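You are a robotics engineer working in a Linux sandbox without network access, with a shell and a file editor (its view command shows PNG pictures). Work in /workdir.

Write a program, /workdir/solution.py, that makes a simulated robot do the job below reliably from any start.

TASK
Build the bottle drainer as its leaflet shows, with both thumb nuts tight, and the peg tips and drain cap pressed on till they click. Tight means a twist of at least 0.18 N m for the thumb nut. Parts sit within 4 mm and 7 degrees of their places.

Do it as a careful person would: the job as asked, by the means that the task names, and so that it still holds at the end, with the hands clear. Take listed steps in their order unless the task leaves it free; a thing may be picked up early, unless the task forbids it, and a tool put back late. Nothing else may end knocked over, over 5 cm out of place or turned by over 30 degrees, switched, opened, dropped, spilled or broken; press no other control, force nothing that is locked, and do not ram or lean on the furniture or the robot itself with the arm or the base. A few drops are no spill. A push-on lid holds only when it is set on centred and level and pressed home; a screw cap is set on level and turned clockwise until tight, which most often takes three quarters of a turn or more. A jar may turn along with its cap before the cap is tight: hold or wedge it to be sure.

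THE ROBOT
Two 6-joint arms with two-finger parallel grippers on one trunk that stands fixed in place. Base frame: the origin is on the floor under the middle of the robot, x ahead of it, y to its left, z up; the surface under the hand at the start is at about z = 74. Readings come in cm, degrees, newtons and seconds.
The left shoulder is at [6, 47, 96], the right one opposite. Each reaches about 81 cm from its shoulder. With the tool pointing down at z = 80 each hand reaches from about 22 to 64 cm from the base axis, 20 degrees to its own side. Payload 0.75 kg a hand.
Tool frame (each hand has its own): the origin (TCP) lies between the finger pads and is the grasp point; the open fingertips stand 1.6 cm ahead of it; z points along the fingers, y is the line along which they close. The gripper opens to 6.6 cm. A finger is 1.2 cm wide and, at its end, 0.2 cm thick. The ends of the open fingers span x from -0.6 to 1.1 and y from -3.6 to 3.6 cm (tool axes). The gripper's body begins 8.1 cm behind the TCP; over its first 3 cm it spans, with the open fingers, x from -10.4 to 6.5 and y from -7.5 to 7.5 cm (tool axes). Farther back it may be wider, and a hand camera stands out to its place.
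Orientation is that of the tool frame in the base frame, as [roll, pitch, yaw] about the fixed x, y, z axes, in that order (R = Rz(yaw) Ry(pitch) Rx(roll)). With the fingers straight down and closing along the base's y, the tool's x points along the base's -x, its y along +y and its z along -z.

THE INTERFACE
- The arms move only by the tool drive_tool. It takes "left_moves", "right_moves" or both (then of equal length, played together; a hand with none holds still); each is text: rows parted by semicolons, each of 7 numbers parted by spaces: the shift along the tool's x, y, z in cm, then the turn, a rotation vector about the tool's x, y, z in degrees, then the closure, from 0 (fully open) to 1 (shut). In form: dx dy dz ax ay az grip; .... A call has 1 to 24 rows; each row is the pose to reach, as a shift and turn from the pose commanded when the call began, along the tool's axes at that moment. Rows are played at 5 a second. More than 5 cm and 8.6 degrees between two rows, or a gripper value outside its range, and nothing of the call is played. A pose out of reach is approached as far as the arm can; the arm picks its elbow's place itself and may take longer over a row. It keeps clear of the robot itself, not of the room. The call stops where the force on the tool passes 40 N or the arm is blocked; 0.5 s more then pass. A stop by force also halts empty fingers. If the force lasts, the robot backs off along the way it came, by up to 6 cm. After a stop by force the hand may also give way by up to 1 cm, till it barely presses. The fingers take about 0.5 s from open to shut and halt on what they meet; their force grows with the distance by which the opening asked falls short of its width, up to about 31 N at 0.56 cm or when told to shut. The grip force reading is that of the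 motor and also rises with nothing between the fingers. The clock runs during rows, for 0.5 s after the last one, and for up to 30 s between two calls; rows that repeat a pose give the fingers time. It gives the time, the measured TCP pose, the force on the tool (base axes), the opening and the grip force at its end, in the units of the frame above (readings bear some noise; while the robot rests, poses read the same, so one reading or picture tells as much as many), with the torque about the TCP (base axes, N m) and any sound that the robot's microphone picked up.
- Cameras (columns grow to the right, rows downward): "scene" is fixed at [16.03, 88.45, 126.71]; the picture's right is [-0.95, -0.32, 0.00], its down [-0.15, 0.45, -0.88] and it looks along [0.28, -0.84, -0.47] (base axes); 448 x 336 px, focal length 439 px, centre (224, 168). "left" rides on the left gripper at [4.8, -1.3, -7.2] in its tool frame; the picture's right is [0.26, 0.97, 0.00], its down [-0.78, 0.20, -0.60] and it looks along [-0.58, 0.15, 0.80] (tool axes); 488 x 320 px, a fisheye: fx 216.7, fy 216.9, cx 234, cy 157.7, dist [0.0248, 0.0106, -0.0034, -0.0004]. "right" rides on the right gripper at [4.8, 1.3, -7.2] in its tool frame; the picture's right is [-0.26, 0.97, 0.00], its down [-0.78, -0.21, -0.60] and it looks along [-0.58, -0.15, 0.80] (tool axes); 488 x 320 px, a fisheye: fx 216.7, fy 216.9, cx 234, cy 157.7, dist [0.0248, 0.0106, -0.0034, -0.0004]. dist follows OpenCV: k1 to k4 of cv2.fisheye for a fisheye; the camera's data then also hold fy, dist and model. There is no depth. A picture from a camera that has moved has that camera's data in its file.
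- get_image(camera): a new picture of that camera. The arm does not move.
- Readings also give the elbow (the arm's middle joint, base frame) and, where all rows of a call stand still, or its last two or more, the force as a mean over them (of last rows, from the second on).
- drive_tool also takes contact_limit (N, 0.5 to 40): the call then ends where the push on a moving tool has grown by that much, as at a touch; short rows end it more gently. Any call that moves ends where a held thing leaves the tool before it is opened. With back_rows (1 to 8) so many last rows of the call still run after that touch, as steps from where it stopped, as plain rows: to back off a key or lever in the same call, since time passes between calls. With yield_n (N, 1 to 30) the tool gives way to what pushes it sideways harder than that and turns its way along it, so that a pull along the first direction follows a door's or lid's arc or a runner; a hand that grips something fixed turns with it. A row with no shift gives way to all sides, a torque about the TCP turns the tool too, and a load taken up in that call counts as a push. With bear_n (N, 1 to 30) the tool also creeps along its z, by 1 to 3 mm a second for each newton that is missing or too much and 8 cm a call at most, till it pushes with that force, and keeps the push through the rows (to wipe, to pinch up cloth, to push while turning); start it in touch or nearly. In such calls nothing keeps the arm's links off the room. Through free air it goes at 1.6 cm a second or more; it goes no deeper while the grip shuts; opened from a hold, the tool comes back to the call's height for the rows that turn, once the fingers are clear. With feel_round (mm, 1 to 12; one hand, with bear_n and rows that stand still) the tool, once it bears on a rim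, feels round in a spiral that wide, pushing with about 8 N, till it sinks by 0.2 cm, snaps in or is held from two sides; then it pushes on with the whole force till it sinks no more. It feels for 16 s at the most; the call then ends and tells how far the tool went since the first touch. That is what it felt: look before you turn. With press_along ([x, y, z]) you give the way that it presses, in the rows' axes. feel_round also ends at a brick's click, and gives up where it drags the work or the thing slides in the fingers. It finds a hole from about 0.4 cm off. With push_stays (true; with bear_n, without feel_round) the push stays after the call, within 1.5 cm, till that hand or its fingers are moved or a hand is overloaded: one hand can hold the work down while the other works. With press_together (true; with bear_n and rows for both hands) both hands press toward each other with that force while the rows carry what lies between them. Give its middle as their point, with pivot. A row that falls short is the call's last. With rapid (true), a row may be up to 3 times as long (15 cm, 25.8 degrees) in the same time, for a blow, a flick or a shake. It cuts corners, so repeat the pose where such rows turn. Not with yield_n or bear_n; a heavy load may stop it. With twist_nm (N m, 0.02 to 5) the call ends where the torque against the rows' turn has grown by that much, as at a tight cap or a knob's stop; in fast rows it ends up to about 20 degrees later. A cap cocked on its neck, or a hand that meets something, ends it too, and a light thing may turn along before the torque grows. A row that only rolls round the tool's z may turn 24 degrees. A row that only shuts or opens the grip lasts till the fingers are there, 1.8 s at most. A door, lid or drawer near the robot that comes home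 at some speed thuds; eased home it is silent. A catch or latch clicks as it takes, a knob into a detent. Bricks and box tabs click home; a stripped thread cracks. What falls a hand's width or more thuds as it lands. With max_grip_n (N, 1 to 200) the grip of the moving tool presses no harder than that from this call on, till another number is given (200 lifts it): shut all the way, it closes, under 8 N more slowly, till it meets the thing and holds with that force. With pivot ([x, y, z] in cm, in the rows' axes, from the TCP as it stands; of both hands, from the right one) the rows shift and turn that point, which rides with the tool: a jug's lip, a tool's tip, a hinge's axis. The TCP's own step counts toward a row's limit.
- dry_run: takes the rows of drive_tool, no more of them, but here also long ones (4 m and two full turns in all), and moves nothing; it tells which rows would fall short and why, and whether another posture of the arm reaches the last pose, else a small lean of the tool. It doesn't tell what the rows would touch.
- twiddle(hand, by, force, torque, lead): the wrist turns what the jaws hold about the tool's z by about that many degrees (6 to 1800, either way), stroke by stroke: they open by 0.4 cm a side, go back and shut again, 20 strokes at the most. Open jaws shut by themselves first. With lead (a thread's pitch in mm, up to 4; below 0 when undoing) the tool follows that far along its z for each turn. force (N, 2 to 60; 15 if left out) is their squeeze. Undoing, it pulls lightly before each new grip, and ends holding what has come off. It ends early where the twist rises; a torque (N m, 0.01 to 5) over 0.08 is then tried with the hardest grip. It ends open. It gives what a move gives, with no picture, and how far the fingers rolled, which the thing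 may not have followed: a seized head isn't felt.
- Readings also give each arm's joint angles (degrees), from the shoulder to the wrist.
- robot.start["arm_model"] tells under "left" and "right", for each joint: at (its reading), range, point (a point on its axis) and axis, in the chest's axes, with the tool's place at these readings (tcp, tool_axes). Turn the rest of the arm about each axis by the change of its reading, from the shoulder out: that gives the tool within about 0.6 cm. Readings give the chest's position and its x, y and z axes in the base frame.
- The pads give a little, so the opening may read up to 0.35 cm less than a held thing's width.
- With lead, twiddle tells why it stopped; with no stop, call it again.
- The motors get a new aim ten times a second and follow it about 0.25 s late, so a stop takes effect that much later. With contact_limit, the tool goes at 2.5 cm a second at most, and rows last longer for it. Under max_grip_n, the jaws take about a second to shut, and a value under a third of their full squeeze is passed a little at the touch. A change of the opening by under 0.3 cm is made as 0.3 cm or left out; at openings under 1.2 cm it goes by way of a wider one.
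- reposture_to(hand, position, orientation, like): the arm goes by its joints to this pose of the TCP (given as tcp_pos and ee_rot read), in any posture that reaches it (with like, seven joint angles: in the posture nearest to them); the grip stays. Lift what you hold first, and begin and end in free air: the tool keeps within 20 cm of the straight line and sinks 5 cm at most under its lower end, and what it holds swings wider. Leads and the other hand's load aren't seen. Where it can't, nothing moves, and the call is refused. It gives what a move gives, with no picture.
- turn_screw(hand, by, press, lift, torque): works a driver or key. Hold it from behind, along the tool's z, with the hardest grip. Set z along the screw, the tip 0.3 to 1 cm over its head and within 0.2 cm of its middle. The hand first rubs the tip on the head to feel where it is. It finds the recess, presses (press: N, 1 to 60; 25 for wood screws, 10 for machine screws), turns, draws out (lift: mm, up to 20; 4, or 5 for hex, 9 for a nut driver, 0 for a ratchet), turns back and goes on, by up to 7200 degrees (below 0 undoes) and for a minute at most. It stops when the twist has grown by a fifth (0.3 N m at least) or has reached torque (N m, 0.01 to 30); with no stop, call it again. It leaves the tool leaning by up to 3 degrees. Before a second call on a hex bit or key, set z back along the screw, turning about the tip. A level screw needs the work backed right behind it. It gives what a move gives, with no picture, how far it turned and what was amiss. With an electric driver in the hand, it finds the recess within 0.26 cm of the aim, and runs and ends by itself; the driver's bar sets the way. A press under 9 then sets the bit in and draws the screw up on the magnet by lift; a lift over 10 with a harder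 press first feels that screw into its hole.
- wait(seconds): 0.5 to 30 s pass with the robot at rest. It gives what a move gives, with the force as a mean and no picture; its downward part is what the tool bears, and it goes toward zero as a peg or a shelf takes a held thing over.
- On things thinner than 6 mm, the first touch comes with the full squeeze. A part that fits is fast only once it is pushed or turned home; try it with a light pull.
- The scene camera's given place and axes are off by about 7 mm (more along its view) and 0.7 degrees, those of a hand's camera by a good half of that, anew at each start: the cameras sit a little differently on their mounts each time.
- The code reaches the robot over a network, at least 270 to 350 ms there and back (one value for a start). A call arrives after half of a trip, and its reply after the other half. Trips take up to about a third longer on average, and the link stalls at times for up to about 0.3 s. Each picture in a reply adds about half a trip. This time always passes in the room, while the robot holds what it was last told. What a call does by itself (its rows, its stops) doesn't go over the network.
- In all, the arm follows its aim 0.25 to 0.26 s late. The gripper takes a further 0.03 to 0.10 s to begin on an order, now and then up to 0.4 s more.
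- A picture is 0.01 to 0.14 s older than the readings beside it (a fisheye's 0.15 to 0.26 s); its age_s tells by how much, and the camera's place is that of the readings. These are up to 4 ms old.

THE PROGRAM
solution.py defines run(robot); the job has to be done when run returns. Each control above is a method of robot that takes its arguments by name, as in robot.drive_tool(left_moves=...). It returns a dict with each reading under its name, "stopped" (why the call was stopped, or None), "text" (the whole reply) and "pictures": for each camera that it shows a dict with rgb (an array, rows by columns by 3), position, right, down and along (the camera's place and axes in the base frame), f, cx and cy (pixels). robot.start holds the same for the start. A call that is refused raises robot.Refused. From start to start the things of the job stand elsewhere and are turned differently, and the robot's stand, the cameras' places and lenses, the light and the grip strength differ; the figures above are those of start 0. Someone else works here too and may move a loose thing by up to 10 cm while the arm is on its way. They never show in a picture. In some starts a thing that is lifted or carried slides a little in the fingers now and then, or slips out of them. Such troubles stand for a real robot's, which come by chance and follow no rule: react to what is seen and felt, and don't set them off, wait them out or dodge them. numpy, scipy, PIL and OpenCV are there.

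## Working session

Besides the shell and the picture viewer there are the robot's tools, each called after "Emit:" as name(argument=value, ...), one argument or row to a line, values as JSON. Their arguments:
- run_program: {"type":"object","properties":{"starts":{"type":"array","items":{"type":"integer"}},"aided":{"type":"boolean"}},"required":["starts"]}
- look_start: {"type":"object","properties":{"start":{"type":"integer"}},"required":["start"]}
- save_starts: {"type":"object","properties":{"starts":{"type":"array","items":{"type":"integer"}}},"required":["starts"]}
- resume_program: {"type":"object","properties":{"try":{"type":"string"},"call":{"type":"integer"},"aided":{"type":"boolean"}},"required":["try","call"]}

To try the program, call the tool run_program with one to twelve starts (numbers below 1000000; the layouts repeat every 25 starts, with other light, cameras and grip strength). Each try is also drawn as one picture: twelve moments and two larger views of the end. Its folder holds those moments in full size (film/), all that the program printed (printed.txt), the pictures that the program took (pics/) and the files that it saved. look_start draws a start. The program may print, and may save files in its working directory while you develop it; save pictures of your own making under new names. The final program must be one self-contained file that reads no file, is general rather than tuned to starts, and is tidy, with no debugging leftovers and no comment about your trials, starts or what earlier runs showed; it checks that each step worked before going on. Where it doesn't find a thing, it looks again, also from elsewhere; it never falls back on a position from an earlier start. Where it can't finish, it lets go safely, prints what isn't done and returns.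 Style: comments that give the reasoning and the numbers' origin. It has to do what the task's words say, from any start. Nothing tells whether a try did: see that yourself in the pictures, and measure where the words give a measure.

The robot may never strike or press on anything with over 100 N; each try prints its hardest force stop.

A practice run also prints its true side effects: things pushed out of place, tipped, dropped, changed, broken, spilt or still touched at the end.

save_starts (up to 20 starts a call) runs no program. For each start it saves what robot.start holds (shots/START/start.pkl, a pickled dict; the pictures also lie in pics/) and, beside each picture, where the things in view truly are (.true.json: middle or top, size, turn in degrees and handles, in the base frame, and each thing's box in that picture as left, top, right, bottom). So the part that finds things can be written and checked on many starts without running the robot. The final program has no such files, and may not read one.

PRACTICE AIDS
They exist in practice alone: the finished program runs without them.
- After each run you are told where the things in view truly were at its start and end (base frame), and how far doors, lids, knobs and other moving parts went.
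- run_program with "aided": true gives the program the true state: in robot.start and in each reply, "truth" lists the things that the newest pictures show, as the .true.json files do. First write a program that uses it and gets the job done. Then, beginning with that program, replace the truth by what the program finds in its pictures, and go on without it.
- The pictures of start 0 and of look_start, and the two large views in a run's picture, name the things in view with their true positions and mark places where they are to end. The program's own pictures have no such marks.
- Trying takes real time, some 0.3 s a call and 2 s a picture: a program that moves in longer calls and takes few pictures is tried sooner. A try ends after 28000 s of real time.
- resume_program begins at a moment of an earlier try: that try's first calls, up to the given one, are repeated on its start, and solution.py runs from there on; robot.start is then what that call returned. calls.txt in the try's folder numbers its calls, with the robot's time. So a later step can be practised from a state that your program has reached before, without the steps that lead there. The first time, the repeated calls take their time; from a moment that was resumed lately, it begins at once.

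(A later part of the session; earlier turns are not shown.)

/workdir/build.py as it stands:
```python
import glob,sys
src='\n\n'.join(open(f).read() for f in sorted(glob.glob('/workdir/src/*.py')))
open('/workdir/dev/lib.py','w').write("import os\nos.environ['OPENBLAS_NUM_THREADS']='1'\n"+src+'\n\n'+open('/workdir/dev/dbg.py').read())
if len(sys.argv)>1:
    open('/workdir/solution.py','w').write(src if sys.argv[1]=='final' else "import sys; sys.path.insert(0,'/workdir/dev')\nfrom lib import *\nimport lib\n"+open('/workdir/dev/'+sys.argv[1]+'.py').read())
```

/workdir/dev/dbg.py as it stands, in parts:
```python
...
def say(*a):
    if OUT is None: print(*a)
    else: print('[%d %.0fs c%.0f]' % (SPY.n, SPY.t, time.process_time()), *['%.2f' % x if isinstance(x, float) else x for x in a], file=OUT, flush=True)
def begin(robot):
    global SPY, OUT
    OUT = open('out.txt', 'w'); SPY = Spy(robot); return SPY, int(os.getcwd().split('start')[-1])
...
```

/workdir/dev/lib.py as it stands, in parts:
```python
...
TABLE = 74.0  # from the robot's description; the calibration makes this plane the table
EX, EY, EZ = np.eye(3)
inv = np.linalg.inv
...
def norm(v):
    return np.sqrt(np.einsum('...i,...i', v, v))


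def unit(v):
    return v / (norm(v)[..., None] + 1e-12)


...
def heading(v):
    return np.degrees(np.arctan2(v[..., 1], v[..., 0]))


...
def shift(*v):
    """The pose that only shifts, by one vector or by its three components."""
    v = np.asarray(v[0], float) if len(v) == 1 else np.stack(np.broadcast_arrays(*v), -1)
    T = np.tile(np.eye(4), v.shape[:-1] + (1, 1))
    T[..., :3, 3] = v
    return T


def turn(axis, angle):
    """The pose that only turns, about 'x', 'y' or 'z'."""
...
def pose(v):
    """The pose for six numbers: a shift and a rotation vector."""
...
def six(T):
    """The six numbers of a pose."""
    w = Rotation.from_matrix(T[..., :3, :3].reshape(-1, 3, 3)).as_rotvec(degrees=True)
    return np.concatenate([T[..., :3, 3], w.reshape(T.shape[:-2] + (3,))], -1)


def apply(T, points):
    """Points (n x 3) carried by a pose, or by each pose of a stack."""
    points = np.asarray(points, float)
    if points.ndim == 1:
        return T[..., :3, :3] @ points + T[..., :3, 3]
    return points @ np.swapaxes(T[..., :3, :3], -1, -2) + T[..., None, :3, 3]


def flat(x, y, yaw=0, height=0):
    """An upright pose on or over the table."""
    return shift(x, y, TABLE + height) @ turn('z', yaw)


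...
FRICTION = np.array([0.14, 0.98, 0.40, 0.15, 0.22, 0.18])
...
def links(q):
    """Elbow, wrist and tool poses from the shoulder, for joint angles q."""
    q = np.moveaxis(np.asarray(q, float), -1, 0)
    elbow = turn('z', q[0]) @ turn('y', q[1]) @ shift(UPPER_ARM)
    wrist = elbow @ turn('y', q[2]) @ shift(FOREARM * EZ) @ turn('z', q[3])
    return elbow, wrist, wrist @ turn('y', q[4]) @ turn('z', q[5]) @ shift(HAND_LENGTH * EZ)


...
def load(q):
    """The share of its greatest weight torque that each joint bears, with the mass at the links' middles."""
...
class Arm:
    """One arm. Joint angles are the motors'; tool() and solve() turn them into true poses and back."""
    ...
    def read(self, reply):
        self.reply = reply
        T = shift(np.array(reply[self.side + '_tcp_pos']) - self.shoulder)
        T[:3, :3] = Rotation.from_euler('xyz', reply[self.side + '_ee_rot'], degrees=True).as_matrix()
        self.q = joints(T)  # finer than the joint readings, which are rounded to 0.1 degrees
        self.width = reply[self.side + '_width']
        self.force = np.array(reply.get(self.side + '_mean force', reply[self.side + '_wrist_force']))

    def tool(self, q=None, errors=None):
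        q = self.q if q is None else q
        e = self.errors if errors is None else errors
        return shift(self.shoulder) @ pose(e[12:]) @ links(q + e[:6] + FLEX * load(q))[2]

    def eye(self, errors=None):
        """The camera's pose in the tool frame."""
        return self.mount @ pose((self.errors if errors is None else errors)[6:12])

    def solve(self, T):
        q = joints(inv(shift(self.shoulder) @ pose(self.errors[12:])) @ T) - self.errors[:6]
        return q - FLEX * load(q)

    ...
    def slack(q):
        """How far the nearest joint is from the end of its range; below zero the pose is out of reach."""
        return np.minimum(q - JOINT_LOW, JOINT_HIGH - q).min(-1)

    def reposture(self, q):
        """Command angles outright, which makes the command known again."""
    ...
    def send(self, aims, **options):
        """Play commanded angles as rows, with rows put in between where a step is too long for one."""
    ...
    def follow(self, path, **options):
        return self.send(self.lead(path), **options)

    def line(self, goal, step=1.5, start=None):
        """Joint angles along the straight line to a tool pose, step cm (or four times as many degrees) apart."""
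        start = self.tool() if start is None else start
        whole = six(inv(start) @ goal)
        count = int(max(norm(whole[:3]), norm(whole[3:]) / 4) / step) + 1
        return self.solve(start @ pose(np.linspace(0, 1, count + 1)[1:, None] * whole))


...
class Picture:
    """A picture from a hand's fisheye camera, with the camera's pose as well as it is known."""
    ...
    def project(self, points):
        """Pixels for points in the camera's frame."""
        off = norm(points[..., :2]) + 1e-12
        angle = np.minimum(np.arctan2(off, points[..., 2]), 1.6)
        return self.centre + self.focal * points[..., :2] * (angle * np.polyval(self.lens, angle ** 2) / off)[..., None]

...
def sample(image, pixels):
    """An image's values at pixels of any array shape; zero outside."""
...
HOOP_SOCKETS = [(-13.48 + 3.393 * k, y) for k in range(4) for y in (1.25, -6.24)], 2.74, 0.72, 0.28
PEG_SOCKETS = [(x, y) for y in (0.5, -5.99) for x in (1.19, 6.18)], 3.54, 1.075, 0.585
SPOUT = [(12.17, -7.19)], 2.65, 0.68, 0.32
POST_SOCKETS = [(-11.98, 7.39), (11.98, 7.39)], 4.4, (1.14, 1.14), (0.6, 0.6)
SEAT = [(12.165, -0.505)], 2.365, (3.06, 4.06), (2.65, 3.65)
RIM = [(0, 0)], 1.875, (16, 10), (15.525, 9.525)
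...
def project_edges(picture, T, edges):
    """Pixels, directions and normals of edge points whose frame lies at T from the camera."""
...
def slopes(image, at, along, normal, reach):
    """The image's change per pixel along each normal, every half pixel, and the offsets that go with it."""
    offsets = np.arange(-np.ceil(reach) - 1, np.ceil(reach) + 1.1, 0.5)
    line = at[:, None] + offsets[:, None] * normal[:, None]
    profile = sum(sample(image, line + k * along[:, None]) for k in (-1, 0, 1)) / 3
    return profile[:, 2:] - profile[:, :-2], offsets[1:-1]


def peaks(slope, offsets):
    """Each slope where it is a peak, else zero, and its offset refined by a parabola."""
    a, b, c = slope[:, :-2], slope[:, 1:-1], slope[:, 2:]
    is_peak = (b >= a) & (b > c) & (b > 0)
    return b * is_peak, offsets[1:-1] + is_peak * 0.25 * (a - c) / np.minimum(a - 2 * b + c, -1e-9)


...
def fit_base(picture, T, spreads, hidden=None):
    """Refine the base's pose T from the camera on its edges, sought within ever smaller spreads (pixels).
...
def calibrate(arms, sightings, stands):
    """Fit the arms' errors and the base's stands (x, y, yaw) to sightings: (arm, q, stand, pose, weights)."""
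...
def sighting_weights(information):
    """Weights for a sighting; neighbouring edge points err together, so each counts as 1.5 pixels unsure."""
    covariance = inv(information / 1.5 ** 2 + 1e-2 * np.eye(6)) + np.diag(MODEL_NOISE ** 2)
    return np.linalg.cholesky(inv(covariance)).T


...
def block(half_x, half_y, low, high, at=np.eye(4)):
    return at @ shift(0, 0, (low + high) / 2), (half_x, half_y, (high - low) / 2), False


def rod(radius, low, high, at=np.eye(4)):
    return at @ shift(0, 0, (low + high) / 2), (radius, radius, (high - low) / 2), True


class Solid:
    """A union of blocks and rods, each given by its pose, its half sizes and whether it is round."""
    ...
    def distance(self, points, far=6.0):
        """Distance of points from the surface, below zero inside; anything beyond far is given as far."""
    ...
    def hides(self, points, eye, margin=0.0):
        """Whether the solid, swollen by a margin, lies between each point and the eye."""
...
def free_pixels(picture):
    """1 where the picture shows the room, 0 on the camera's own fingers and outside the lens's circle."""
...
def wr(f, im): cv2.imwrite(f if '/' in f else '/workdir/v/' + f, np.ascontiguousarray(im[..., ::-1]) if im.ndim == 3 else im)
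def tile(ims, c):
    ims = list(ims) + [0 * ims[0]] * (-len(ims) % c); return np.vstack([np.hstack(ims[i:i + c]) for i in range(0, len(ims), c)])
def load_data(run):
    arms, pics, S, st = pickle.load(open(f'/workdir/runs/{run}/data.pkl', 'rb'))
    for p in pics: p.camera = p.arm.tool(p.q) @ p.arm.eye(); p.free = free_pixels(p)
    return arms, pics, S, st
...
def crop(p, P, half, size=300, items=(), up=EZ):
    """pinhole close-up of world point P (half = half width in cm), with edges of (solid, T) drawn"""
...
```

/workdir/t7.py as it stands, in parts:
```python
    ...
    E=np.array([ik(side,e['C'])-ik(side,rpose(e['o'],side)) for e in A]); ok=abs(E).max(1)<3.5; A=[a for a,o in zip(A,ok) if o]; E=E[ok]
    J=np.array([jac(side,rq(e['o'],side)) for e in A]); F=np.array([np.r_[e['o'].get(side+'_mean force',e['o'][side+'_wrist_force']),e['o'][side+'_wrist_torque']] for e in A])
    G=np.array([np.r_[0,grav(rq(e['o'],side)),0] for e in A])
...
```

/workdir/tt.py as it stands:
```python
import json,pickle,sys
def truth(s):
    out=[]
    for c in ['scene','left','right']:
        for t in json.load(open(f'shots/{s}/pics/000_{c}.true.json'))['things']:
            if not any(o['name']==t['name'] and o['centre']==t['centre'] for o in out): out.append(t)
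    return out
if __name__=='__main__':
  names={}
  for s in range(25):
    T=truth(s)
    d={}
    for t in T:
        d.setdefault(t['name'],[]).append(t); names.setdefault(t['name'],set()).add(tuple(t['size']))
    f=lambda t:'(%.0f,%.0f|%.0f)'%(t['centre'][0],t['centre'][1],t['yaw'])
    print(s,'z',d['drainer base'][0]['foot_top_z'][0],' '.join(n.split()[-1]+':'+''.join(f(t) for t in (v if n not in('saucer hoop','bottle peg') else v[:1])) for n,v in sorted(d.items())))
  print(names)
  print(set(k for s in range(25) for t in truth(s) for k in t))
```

View /workdir/v/a.png

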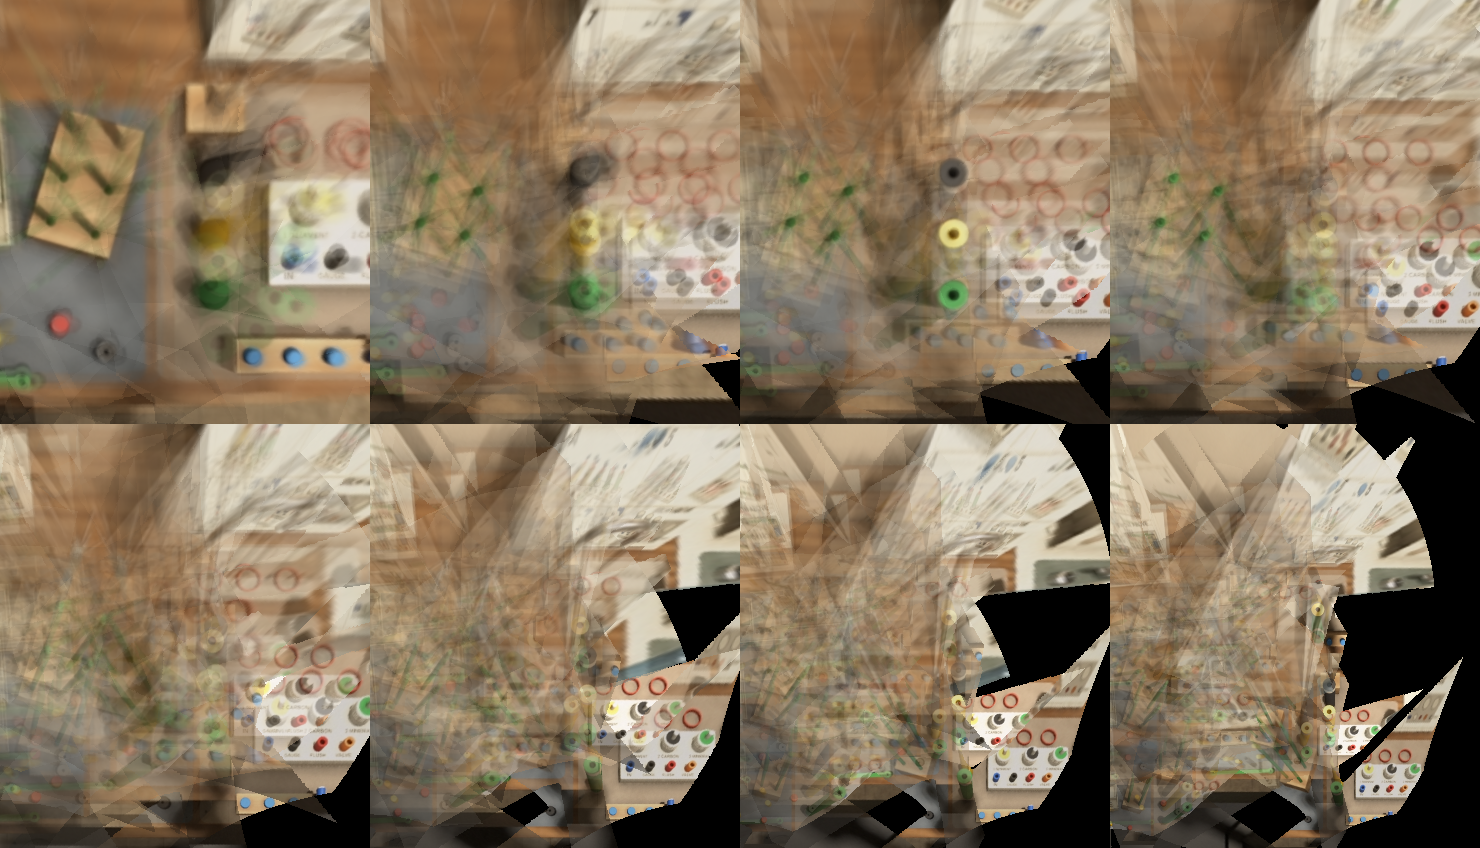

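```bash
cd /workdir; cat > src/e_parts.py <<'E'
# ---------------------------------------------------------------- the parts
# Each part's frame lies in the middle of its foot, z up as it is fitted. Sizes were measured in close pictures.

class Kind:
    """A kind of thing: its colour, its shape, and the turn about z after which it looks the same (0: any)."""

    def __init__(self, name, colour, period, pieces):
        self.name, self.colour, self.period, self.solid = name, colour, period, Solid(pieces)


ALONG_X = turn('y', 90)
BASE = Kind('base', None, 360, [block(16, 10, 0, 0.5)]
            + [rod(outer - 0.04, 0, top, shift(*xy, 0)) for places, top, outer, _ in (HOOP_SOCKETS, PEG_SOCKETS, SPOUT)
               for xy in places]
            + [block(1.1, 1.1, 0, POST_SOCKETS[1], shift(*xy, 0)) for xy in POST_SOCKETS[0]]
            + [block(0.18, outer[1 - k % 2], 0, top, shift(*places[0], 0) @ turn('z', 90 * k)
                     @ shift(outer[k % 2] - 0.22, 0, 0)) for places, top, outer, _ in (SEAT, RIM) for k in range(4)])
CAP = Kind('drain cap', 'red', 0, [rod(1.2, 0, 1.8)])
POST = Kind('square post', 'metal', 90, [block(0.6, 0.6, 0, 15), rod(0.3, 15, 17)])
BAR = Kind('cross bar', 'green', 180, [block(12, 0.7, 0, 1)] + [rod(1.1, 0, 1, shift(x, 0, 0)) for x in (-12, 12)])
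NUT = Kind('thumb nut', 'dark', 0, [rod(1.5, 0, 1.6)])
BOX = Kind('cutlery box', 'blue', 180, [block(2.6, 3.6, 0, 0.3)]
           + [block(0.15, 3.6, 0, 7.2, shift(x, 0, 0)) for x in (-2.45, 2.45)]
           + [block(2.6, 0.15, 0, 7.2, shift(0, y, 0)) for y in (-3.45, 3.45)])
DIVIDER = Kind('divider', 'orange', 180, [block(0.2, 3.2, 0, 8.2), block(0.2, 2.4, 8.2, 9)])
HOOP = Kind('saucer hoop', 'metal', 180, [rod(0.6, -1.5, 1.5, shift(0, 0, 8.5) @ ALONG_X),
                                          rod(0.3, -2.3, 2.3, shift(0, 0, 8.5) @ ALONG_X)]
            + [rod(0.3, 0, 7.0, shift(x, 0, 0)) for x in (-3.75, 3.75)]
            + [rod(0.3, -0.45, 0.45, shift(side * 2.25, 0, 7.0) @ turn('y', side * bend) @ shift(0, 0, 1.5) @ ALONG_X)
               for side in (-1, 1) for bend in (15, 45, 75)])
PEG = Kind('bottle peg', 'green', 0, [rod(0.6, 0, 11.5), rod(0.4, 11.5, 12.9)])
TIP = Kind('peg tip', 'yellow', 0, [rod(0.95, 0, 2.2)])
MAT = Kind('mat', 'mat', 180, [block(16.5, 37.5, -0.1, 0)])
PEG_RACK = Kind('peg rack', 'wood', 180, [block(8.5, 5.5, 0, 2.5)])
HOOP_RACK = Kind('hoop rack', 'wood', 180, [block(5.5, 8.0, 0, 2.5)])
STAND = Kind('divider stand', 'wood', 180, [block(2.0, 2.5, 0, 2.5)])
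E
cat > src/f_see.py <<'E'
# ---------------------------------------------------------------- seeing parts

def ramp(x, low, high):
    return np.clip((x - low) / (high - low), 0, 1)


def likeness(rgb, colour):
    """How much pixels look like a colour, 0 to 1. The ramps lie between the parts' and their surroundings' tints."""
    top = rgb.max(-1) + np.float32(4)
    r, g, b = np.moveaxis(rgb / top[..., None], -1, 0)
    return {
        'yellow': lambda: ramp(np.minimum(r, g) - b, 0.31, 0.42) * ramp(g, 0.6, 0.7),
        'green': lambda: ramp(g - r, 0.02, 0.13) * ramp(g - b, 0.1, 0.2),
        'blue': lambda: ramp(b - r, 0.17, 0.28) * ramp(b - g, 0.03, 0.1),
        'orange': lambda: ramp(r - b, 0.56, 0.66) * ramp(r - g, 0.25, 0.33) * ramp(g - b, 0.1, 0.18),
        'red': lambda: ramp(r - g, 0.38, 0.52) * ramp(g - b, 0.22, 0.14),
        'wood': lambda: ramp(r - b, 0.18, 0.3) * ramp(r - b, 0.68, 0.58) * ramp(r - g, 0.04, 0.12),
        'mat': lambda: ramp(r - b, 0.1, 0.02) * ramp(g - r, 0.25, 0.15),
        'dark': lambda: ramp(top, 150, 90) * ramp(np.minimum(np.minimum(r, g), b), 0.5, 0.65),
        'metal': lambda: ramp(np.minimum(np.minimum(r, g), b), 0.2, 0.35),
    }[colour]()


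def edge_evidence(picture, kind, T, moves, cover, slip):
    """What a picture offers for each visible edge point of a thing at T.

    Gives the point's shift in pixels under each of the small moves and under a slip of the whole picture, the
    offsets and weights of the edges near it, and whether it lies on the outline.
    """
    seen = inv(picture.camera) @ T
    edges, outline = kind.solid.edges(inv(seen)[:3, 3], norm(apply(seen, kind.solid.frames[0, :3, 3])) / 70)
    keep = sample(picture.free, picture.project(apply(seen, edges[:, 0]))) > 0.99
    if cover is not None:
        keep &= ~cover.hides(apply(T, edges[:, 0] + 0.1 * edges[:, 2]), picture.camera[:3, 3])
    if keep.sum() < 6:
        return None
    edges, outline = edges[keep], outline[keep]
    at, along, normal = project_edges(picture, seen, edges)
    J = np.c_[((picture.pixels(apply(moves @ T, edges[:, 0])) - at) * normal).sum(-1).T / 1e-3, slip * normal]
    image = cv2.GaussianBlur(picture.rgb.astype(np.float32), (0, 0), 0.5)
    slope, offsets = slopes(image, at, along, normal, min(2.5 * norm(J).max() + 1, 45))
    height, place = peaks(norm(slope), offsets)
    inside, outside = (at[:, None] + (place + k)[..., None] * normal[:, None] for k in (-1.3, 1.8))
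    free = (sample(picture.free, inside) > 0.99) & (sample(picture.free, outside) > 0.99)
    inside, outside = sample(image, inside), sample(image, outside)
    own, beyond = likeness(inside, kind.colour), likeness(outside, kind.colour)
    fits = own * np.where(outline[:, None], 1 - (0.6 if kind.colour not in ('dark', 'metal') else 0) * beyond, beyond)
    weight = ramp(height / (norm(inside + outside) / 2 + 40), 0.012, 0.06) * fits * free
    best = np.argsort(-weight * np.exp(-0.5 * (place / (2 * norm(J)[:, None] + 1)) ** 2), axis=1)[:, :6]
    return J, np.take_along_axis(place, best, 1), np.take_along_axis(weight, best, 1), outline


DRAWS = np.random.default_rng(0).standard_normal((1200, 6))


def fit_thing(kind, T, pictures, sizes, pivot=None, cover=None, slip=1.0):
    """Fit a thing's pose to its edges. It may be off T by sizes (3 shifts, 3 turns) in the frame pivot.

    Gives the pose, the share of its outline that was met, and the covariance left of the six numbers.
    """
    pivot = T if pivot is None else pivot
    sizes, riding = np.maximum(sizes, 1e-4), inv(pivot) @ T
    off, doubt, share = np.zeros(6), np.diag(sizes ** 2), 0
    for scale in (1, 0.4, 0.1):
        moves = pivot @ pose(off + 1e-3 * np.diag(sizes * scale)) @ inv(pivot @ pose(off))
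        found = [e for p in pictures if (e := edge_evidence(p, kind, T, moves, cover, slip))]
        if not found:
            return T, 0, doubt
        J = np.concatenate([np.c_[e[0][:, :6], np.kron(np.eye(len(found))[k], e[0][:, 6:])]
                            for k, e in enumerate(found)])
        place, weight, outline = (np.concatenate([e[k] for e in found]) for k in (1, 2, 3))
        home = np.r_[-off / sizes / scale, np.zeros(J.shape[1] - 6)]
        stiff = 3 * np.r_[[scale ** 2] * 6, np.ones(J.shape[1] - 6)]  # neighbouring points err together

        def climb(x, spread):
            for spread in np.geomspace(spread, 0.8, 7):
                met = weight * np.exp(-0.5 * ((place - (J @ x)[:, None]) / spread) ** 2)
                best = np.arange(len(J)), met.argmax(1)
                H = J.T @ (J * met[best][:, None]) / spread ** 2 + np.diag(stiff)
                x = np.linalg.solve(H, J.T @ (met[best] * place[best]) / spread ** 2 + stiff * home)
            return met[best].sum() - 0.5 * stiff @ (x - home) ** 2, x, met[best], H

        spread = np.clip(0.35 * np.median(norm(J)), 1.5, 5)
        starts = np.zeros((1, J.shape[1]))
        if scale > 0.2:  # try many poses on some of the points, and climb from the best of them
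            some = slice(None, None, len(J) // 150 + 1)
            misses = np.float32(DRAWS @ J[some, :6].T)[..., None] - np.float32(place[some])
            met = (np.float32(weight[some]) / (1 + (misses / np.float32(spread)) ** 2)).max(-1).mean(-1)
            draws = DRAWS[np.argsort(0.002 * (DRAWS ** 2).sum(1) - met)[:7]]
            starts = np.r_[starts, np.pad(draws, ((0, 0), (0, J.shape[1] - 6)))]
        _, x, met, H = max((climb(start, spread) for start in starts), key=lambda result: result[0])
        off = off + x[:6] * sizes * scale
        T, share = pivot @ pose(off) @ riding, met[outline].sum() / max(outline.sum(), 12)
        doubt = 3 * inv(H)[:6, :6] * np.outer(sizes, sizes) * scale ** 2
    return T, share, doubt


class PlanView:
    """What several pictures show at one height over a patch of the table, from above: rows x, columns y."""
    CELL = 0.3

    def __init__(self, pictures, middle, half, height):
        self.corner, self.height = np.asarray(middle[:2]) - half, height
        x, y = np.mgrid[0:2 * half[0]:self.CELL, 0:2 * half[1]:self.CELL] + self.corner[:, None, None]
        points = np.dstack([x, y, 0 * x + TABLE + height])
        self.rgb, self.seen = [], []
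        for picture in pictures:
            pixels = picture.pixels(points)
            steep = unit(points - picture.camera[:3, 3])[..., 2] < -0.5
            self.rgb.append(sample(picture.rgb, pixels))
            self.seen.append((sample(picture.free, pixels) > 0.99) & steep)
        self.rgb, self.seen = np.array(self.rgb), np.array(self.seen)
        self.count = self.seen.sum(0)

    def votes(self, colour):
        """The share of the pictures that show the colour in each cell; 'dark' is taken against the surroundings."""
        if colour != 'dark':
            return np.float32((likeness(self.rgb, colour) * self.seen).sum(0) / (self.count + 0.3))
        # The arms' shadows wander from picture to picture, so the brighter views tell.
        level = np.sort(np.where(self.seen, self.rgb.max(-1), 255), 0)
        level = np.take_along_axis(level, (self.count * 0.6).astype(int)[None], 0)[0].astype(np.uint8)
        return np.float32(ramp(level / (cv2.medianBlur(level, 25) + 1.0), 0.95, 0.6))

    def matches(self, colour, solid, yaws, count):
        """The best places, apart from each other, for a solid's section at this height: (score, pose)."""
        reach = int((norm(solid.frames[:, :2, 3]) + norm(solid.halves)).max() / self.CELL) + 5
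        x, y = np.mgrid[-reach:reach + 1, -reach:reach + 1] * self.CELL
        votes, scores = np.pad(self.votes(colour), reach), []
        for yaw in yaws:
            gap = solid.distance(apply(turn('z', -yaw), np.dstack([x, y, 0 * x + self.height])), 2.0)
            inside, around = gap < 0.12, (gap > 0.4) & (gap < 1.3)
            template = np.float32(inside / inside.sum() - around / around.sum())
            scores.append(cv2.matchTemplate(votes, template, cv2.TM_CCORR))
        score, which = np.max(scores, 0), np.argmax(scores, 0)
        cells = np.argwhere((score == ndimage.maximum_filter(score, 11)) & (score > 0.1))
        found = [(score[i, j], flat(*(self.corner + self.CELL * np.array([i, j])), yaws[which[i, j]])) for i, j in cells]
        return sorted(found, key=lambda match: -match[0])[:count]
E
python build.py; cat > t9.py <<'E'
import sys; sys.path.insert(0,'dev')
from lib import *
RES={}
for s in range(12):
    arms,pics,S,st=load_data(f'007_start{s}'); pics=[p for p in pics if p.tag in('first','survey')]; t=time.time()
    B=flat(*st[0]); v0=PlanView(pics,B[:2,3]-(6,0),(32,52),0); (sc,M),=v0.matches('mat',MAT.solid,[0],1)
    print('==',s,'mat %.2f'%sc,M[:2,3]); V={}; RES[s]=[]
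    for k,h,n in [(CAP,1.3,1),(NUT,1.3,2),(TIP,1.3,4),(BAR,.8,1),(BOX,6,1),(DIVIDER,6,1),(PEG,6,4),(PEG_RACK,2.4,2),(HOOP_RACK,2.4,2)]:
        if h not in V: V[h]=PlanView(pics,M[:2,3],(22,42),h)
        so=Solid([block(2.6,3.6,0,7.2)]) if k is BOX else k.solid
        m=V[h].matches(k.colour,so,np.arange(0,k.period or 1,3 if k is BAR else 6),n+1); o=[]
        for i,(sc,T) in enumerate(m):
            near=sorted([p for p in pics if sample(p.free,p.pixels(T[:3,3]+h*EZ))>.99],key=lambda p:norm(p.camera[:3,3]-T[:3,3]))[:6]
            T2,sh,_=fit_thing(k,T,near,[.4,.4,.05,3*(k is DIVIDER),3*(k is DIVIDER),5*bool(k.period)]); o.append('%.2f/%.2f'%(sc,sh))
            if i<n: RES[s].append((k.name,T2))
        print(k.name.split()[-1],*o,end=' | ')
    print('%.1fs'%(time.time()-t))
pickle.dump(RES,open('v/RES.pkl','wb'))
E
python t9.py
```

```text
== 0 mat 0.41 [40.92 10.22]
cap 0.82/0.74 | nut 0.85/0.51 0.78/0.42 0.70/0.07 | tip 0.83/0.67 0.82/0.65 0.77/0.62 0.74/0.62 0.11/0.15 | bar 0.93/0.78 | box 0.55/0.67 | divider 0.39/0.42 0.10/0.01 | peg 0.46/0.39 0.45/0.38 0.42/0.42 0.41/0.34 0.22/0.03 | rack 0.54/0.45 0.50/0.11 0.43/0.09 | rack 0.49/0.11 0.49/0.33 0.49/0.52 | 4.0s
== 1 mat 0.45 [41.65 10.15]
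cap 0.67/0.61 | nut 0.82/0.52 0.78/0.68 0.64/0.21 | tip 0.85/0.69 0.84/0.62 0.84/0.69 0.82/0.63 0.11/0.12 | bar 0.92/0.77 | box 0.54/0.48 | divider 0.35/0.30 | peg 0.44/0.38 0.44/0.46 0.40/0.42 0.40/0.48 0.25/0.04 | rack 0.62/0.28 0.61/0.15 0.58/0.43 | rack 0.60/0.22 0.60/0.51 0.60/0.27 | 4.1s
== 2 mat 0.36 [46.39 10.12]
cap 0.78/0.64 | nut 0.79/0.50 0.66/0.08 0.65/0.53 | tip 0.84/0.67 0.84/0.68 0.83/0.67 0.81/0.66 | bar 0.93/0.79 | box 0.53/0.75 | divider 0.35/0.47 | peg 0.44/0.43 0.43/0.37 0.40/0.40 0.38/0.30 0.20/0.05 | rack 0.64/0.21 0.60/0.09 0.54/0.17 | rack 0.61/0.20 0.60/0.11 0.51/0.16 | 4.3s
== 3 mat 0.41 [44.62 -5.09]
cap 0.71/0.57 | nut 0.69/0.52 0.63/0.55 0.62/0.05 | tip 0.85/0.64 0.83/0.66 0.79/0.63 0.75/0.59 | bar 0.95/0.80 | box 0.65/0.66 | divider 0.39/0.38 0.12/0.00 | peg 0.40/0.29 0.37/0.28 0.36/0.32 0.32/0.27 0.29/0.08 | rack 0.59/0.47 0.56/0.14 0.55/0.02 | rack 0.61/0.58 0.56/0.03 0.53/0.27 | 4.2s
== 4 mat 0.38 [49.57  5.43]
cap 0.68/0.62 | nut 0.84/0.56 0.80/0.64 0.67/0.13 | tip 0.85/0.67 0.81/0.69 0.81/0.67 0.75/0.58 | bar 0.94/0.83 | box 0.55/0.70 | divider 0.40/0.52 | peg 0.46/0.41 0.45/0.44 0.45/0.47 0.41/0.39 0.21/0.04 | rack 0.59/0.48 0.53/0.56 0.46/0.05 | rack 0.58/0.60 0.48/0.32 0.45/0.04 | 4.3s
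== 5 mat 0.45 [42.54  4.95]
cap 0.74/0.72 | nut 0.73/0.45 0.70/0.61 0.64/0.12 | tip 0.84/0.72 0.84/0.61 0.83/0.63 0.82/0.75 | bar 0.93/0.78 | box 0.53/0.45 | divider 0.36/0.45 0.30/0.07 | peg 0.44/0.37 0.42/0.44 0.38/0.35 0.38/0.40 0.22/0.06 | rack 0.62/0.26 0.58/0.38 0.56/0.39 | rack 0.59/0.25 0.56/0.53 0.53/0.38 | 4.5s
== 6 mat 0.46 [41.47 15.18]
cap 0.75/0.72 | nut 0.89/0.59 0.87/0.52 0.64/0.17 | tip 0.86/0.71 0.78/0.66 0.75/0.66 0.68/0.63 0.11/0.09 | bar 0.91/0.80 | box 0.51/0.73 | divider 0.35/0.38 | peg 0.44/0.35 0.42/0.30 0.42/0.36 0.41/0.33 0.24/0.12 | rack 0.57/0.38 0.50/0.65 0.48/0.05 | rack 0.52/0.45 0.47/0.12 0.44/0.56 | 4.3s
== 7 mat 0.23 [42.57  4.8 ]
cap 0.78/0.69 | nut 0.86/0.56 0.76/0.48 0.57/0.04 | tip 0.76/0.59 0.76/0.60 0.75/0.50 0.70/0.52 0.12/0.12 | bar 0.88/0.76 | box 0.56/0.49 | divider 0.42/0.38 0.11/0.04 | peg 0.43/0.39 0.42/0.44 0.39/0.31 0.38/0.39 0.19/0.17 | rack 0.62/0.21 0.57/0.36 0.56/0.32 | rack 0.59/0.21 0.51/0.35 0.50/0.17 | 4.2s
== 8 mat 0.48 [41.64  4.46]
cap 0.75/0.74 | nut 0.71/0.08 0.69/0.56 0.68/0.47 | tip 0.75/0.74 0.71/0.53 0.70/0.56 0.60/0.53 0.13/0.13 | bar 0.88/0.90 | box 0.50/0.59 | divider 0.40/0.30 | peg 0.51/0.43 0.48/0.48 0.46/0.47 0.44/0.41 0.23/0.34 | rack 0.53/0.30 0.48/0.28 0.44/0.39 | rack 0.50/0.33 0.47/0.26 0.43/0.48 | 4.1s
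== 9 mat 0.39 [38.48  0.46]
cap 0.75/0.71 | nut 0.78/0.57 0.71/0.11 0.69/0.11 | tip 0.86/0.65 0.85/0.66 0.83/0.65 0.11/0.00 0.11/0.01 | bar 0.95/0.83 | box 0.50/0.30 | divider 0.39/0.48 | peg 0.43/0.39 0.43/0.56 0.40/0.47 0.34/0.34 0.21/0.04 | rack 0.61/0.21 0.59/0.10 0.54/0.12 | rack 0.57/0.18 0.56/0.11 0.52/0.09 | 4.2s
== 10 mat 0.46 [46.34  4.97]
cap 0.83/0.62 | nut 0.73/0.14 0.72/0.09 0.72/0.56 | tip 0.85/0.69 0.84/0.74 0.83/0.58 0.83/0.62 | bar 0.83/0.74 | box 0.62/0.58 | divider 0.39/0.51 0.28/0.06 | peg 0.47/0.47 0.46/0.42 0.46/0.48 0.43/0.54 0.23/0.12 | rack 0.49/0.04 0.48/0.58 0.46/0.23 | rack 0.49/0.19 0.48/0.04 0.48/0.55 | 3.9s
== 11 mat 0.39 [37.14 14.14]
cap 0.73/0.68 | nut 0.86/0.43 0.75/0.11 0.61/0.03 | tip 0.79/0.60 0.78/0.65 0.75/0.64 0.72/0.51 0.16/0.22 | bar 0.89/0.86 | box 0.58/0.61 | divider 0.36/0.46 0.13/0.01 | peg 0.44/0.39 0.39/0.37 0.39/0.39 0.37/0.41 0.32/0.33 | rack 0.68/0.44 0.61/0.28 0.59/0.31 | rack 0.63/0.57 0.57/0.28 0.56/0.31 | 4.3s
```

```bash
cd /workdir; cat > t10.py <<'E'
import sys; sys.path.insert(0,'dev')
from lib import *
import b0
class Fake:
    def get_image(s,camera): return {'pictures':{camera:s.pic}}
for s in [0,9,6]:
    P=b0.pics(f'006_start{s}'); R=Fake(); R.start=P[0]['o']; arms,_,S,st=load_data(f'007_start{s}'); pics=[]
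    for e in P:
        a=arms[e['side']=='right']; a.robot=R; a.read(e['o']); R.pic=e['pic']; p=Picture(a); p.free=free_pixels(p); p.tag=e['tag']; p.truth=e['truth']; pics.append(p)
        T,sc,H=fit_base(p,inv(p.camera)@flat(*st[0]),(3,2,1.5,1,.8),BASE.solid.hides)
        if sc>.55: S.append((a,p.q,0,T,sighting_weights(H)))
    print(calibrate(arms,S,st).mean()); pickle.dump((arms,pics,S,st),open(f'runs/006_start{s}/data.pkl','wb'))
E
python t10.py; cat > t11.py <<'E'
import sys; sys.path.insert(0,'dev')
from lib import *
import tt
RES=pickle.load(open('v/RES.pkl','rb')); s=9
arms,pics,S,st=load_data(f'006_start{s}'); tr=tt.truth(s); b=[t for t in tr if t['name']=='drainer base'][0]; M=flat(*st[0])@inv(flat(*b['centre'][:2],b['yaw']))
ims=[]
def g(n,i=0): return [T for m,T in RES[s] if m==n.name][i]
def tp(n,i=-1):
    t=[t for t in tr if t['name']==n][i]; return M@flat(*t['centre'][:2],t['yaw'],t['foot_top_z'][0]-74)
for k,T,h,half,sz in [(CAP,g(CAP),1,2.2,0),(NUT,g(NUT),1,2.4,0),(TIP,g(TIP),1,2.2,0),(PEG,tp('bottle peg'),12,2.5,2),(POST,tp('square post'),15.5,2.5,2),(HOOP,tp('saucer hoop'),6,6,6),(DIVIDER,tp('cutlery divider'),4.5,7,3)]:
    P=apply(T,h*EZ); near=sorted([p for p in pics if sample(p.free,p.pixels(P))>.99],key=lambda p:norm(p.camera[:3,3]-P))[:5]
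    T2,sh,C=fit_thing(k,T,near,[.3,.3,.1,sz,sz,2]); print(k.name,sh,six(inv(T)@T2),np.diag(C)**.5)
    ims+=[crop(p,apply(T2,h*EZ),half,290,[(k.solid,T2)]) for p in near]
wr('a.png',tile(ims[:20],5)); wr('b.png',tile(ims[20:],5))
E
python t11.py
```

```text
1.1694627251375218
1.1431932727689786
1.1037353868633364
drain cap 0.6080710702733385 [ 0.03  0.08  0.02  0.   -0.    0.  ] [0.05 0.04 0.06 0.   0.   2.  ]
thumb nut 0.5778977348839344 [-0.07 -0.02 -0.03  0.   -0.    0.  ] [0.04 0.04 0.05 0.   0.   2.  ]
peg tip 0.6561793907053882 [ 0.02  0.01 -0.16  0.   -0.   -0.  ] [0.04 0.04 0.05 0.   0.   2.  ]
bottle peg 0.2582873945233818 [ 0.01  0.07 -0.03 -0.75 -0.55  0.  ] [0.13 0.16 0.08 0.74 0.61 2.  ]
square post 0.7524462483133341 [-0.14  0.38 -0.07  0.52  0.07  0.52] [0.06 0.08 0.06 0.19 0.13 0.71]
saucer hoop 0.7062419142223093 [-0.06  0.7   0.07  8.64 -0.1  -0.06] [0.06 0.05 0.03 0.18 0.22 0.14]
divider 0.5010414255276245 [ 0.25 -0.08 -0.    0.62 -2.97  0.74] [0.05 0.06 0.05 0.31 0.16 0.18]
```

View /workdir/v/a.png

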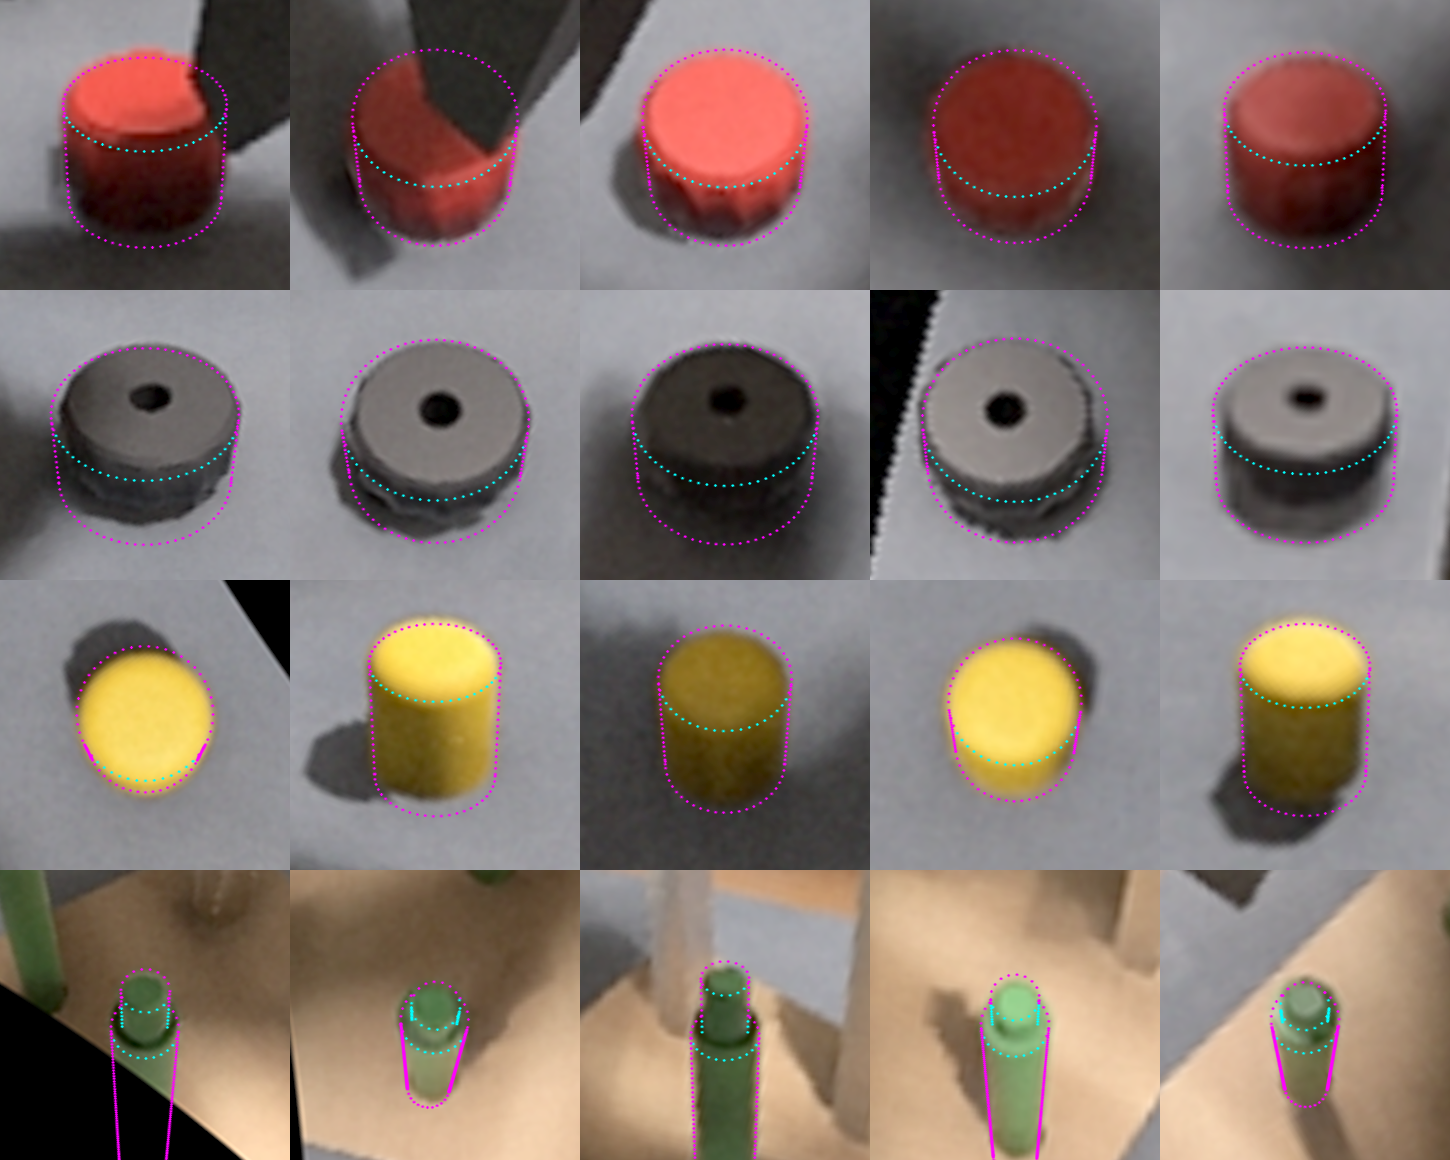

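View /workdir/v/b.png

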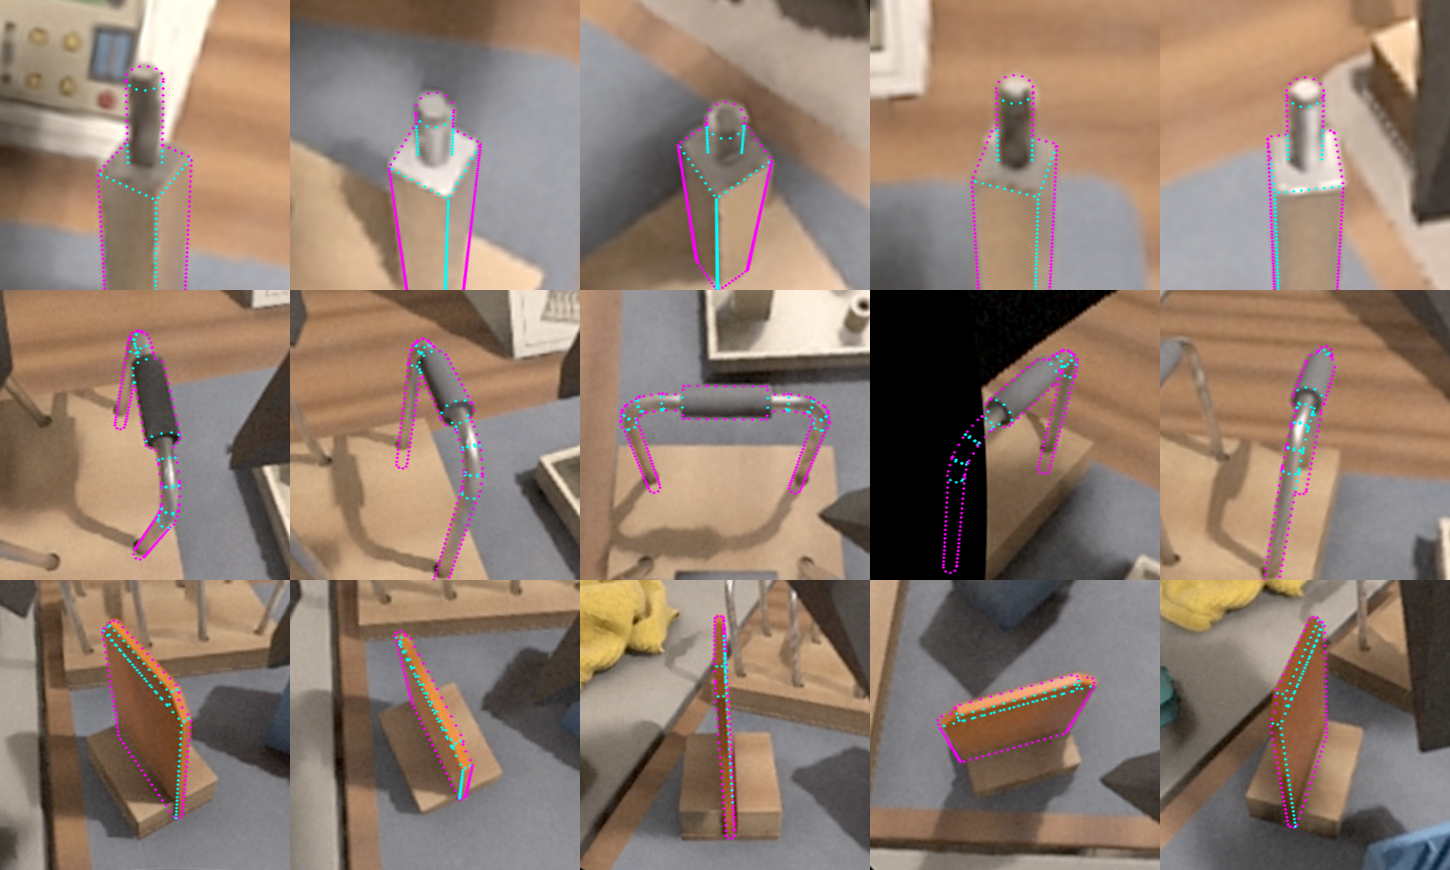

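```bash
cd /workdir; cat > dev/e2.py <<'E'
def attitude(tilt,az,roll): return turn('z',az)@turn('y',180-tilt)@turn('z',roll)
def run(robot):
    robot,start=begin(robot); t0=time.time(); rng=np.random.default_rng(0)
    arms=[Arm(robot,'left'),Arm(robot,'right')]; old,_,S,st=pickle.load(open(f'/workdir/runs/007_start{start}/data.pkl','rb')); D=[]
    for a,o in zip(arms,old): a.errors=o.errors; a.reposture(a.solve(shift(33,a.sign*50,106)@attitude(0,0,0)))
    L,R=arms
    def rec(a,tag,goal=None): D.append((tag,a.aim,a.q,a.way,goal,a.force,a.reply[a.side+'_wrist_torque']))
    def dry(a,Ts):
        txt='; '.join(' '.join('%.3f'%x for x in [*r,a.closure]) for r in six(inv(links(a.aim)[2])@links(a.solve(np.array(Ts)))[2]))
        return robot._r.dry_run(**{a.side+'_moves':txt})
    try:
        if start==0:
            a=L; q0=a.solve(shift(44,10,95)@attitude(20,-40,10)); a.reposture(q0); a.send([q0-2.5,q0-1,q0,q0])
            for rep in range(2):
                for d in np.r_[np.arange(0,2,.06)]: a.send([q0+d]); rec(a,'up')
                a.send([q0+2-2*FRICTION]*2)
                for d in np.r_[np.arange(2,0,-.06)]: a.send([q0+d-2*FRICTION]); rec(a,'down')
                a.send([q0]*2)
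        if start in (1,3):
            a=arms[start==3]
            for k in range(36):
                while True:
                    P=np.r_[rng.uniform(32,58),a.sign*rng.uniform(-5,35),rng.uniform(94,98)]; T=shift(P)@attitude(rng.uniform(0,45),heading(P-a.shoulder)+rng.uniform(-40,40),rng.uniform(-60,60))
                    if a.slack(a.solve(T))>1 and a.slack(a.solve(shift(0,0,4)@T))>1: break
                q=a.solve(shift(0,0,4)@T); a.follow(list(np.linspace(a.q,q,10)[1:])+[q]); rec(a,'fast',q)
                step=[.15,.3,.6][k%3]; a.follow(a.line(T,step,shift(0,0,4)@T)); rec(a,'s%g'%step,a.solve(T)); a.send([a.aim]*2); rec(a,'h%g'%step,a.solve(T))
        if start in (4,6):
            a=R; a.closure=1
            for P,tilt in ([((40,-12),0),((42,-10),35),((43,16),50)] if start==4 else [((30,-12),0),((32,-5),35),((32,0),15)]):
                P=np.r_[P,74]; T=shift(P)@attitude(tilt,heading(P-a.shoulder),0)@shift(0,0,-1.6)
                if a.slack(a.solve(T))<0: continue
                a.reposture(a.solve(shift(0,0,22)@T)); a.follow(a.line(shift(0,0,1.5)@T))
                for z in np.r_[np.arange(1.2,-1,-.2),np.arange(-1,-5.1,-.5),np.arange(-4.5,-1,.5),np.arange(-1,1.3,.2)]:
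                    q=a.solve(shift(0,0,z)@T); qs=a.q; a.q=getattr(a,'last',a.q); ok=a.follow([q,q,q]); a.last=q; rec(a,'touch',q); say(tilt,'z %.1f'%z,apply(a.tool(),1.6*EZ)-P,a.force,a.reply['right_wrist_torque'],q-a.q)
                    if not ok: break
                del a.last; a.follow(a.line(shift(0,0,22)@T))
        if start==2:
            a=R
            for y,z,roll in [(-10,80,0),(-10,80,160),(-10,80,90),(0,95,160),(-25,78,160),(-25,95,160)]:
                T=shift(40,y,z+ (0 if z>90 else 0))@attitude(0,0,roll)
                if a.slack(a.solve(T))<0: T=shift(40,y,z)@attitude(0,0,-roll)
                a.reposture(a.solve(shift(-4,0,100-z)@T)); o=dry(a,[shift(-4-k,0,0)@T for k in range(23)]); say(y,z,roll,'x=36-row+1',o['text'][:400])
            say(o.keys())
            for a in arms: a.closure=.8; a.reposture(a.solve(shift(33,a.sign*50,106)@attitude(0,0,0))); a.send([a.aim]*3)
            for tilt,dz,roll in [(45,3,0),(60,4,0),(45,0,0),(30,5,0),(50,3,160)]:
                TL=shift(38,0,100)@attitude(tilt,-90,roll); TR=shift(38,0,100-dz)@attitude(tilt,90,-roll); say(L.solve(TL),R.solve(TR))
                R.reposture(R.solve(shift(0,-16,0)@TR)); L.reposture(L.solve(TL)); o=dry(R,[shift(0,-15+k,0)@TR for k in range(22)]); say(tilt,dz,roll,'y=row-16',o['text'][:400])
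    finally:
        pickle.dump(D,open('D.pkl','wb')); print('T %.0f cpu %.0f'%(time.time()-t0,time.process_time()))
E
python build.py e2
```

```text
(no output)
```

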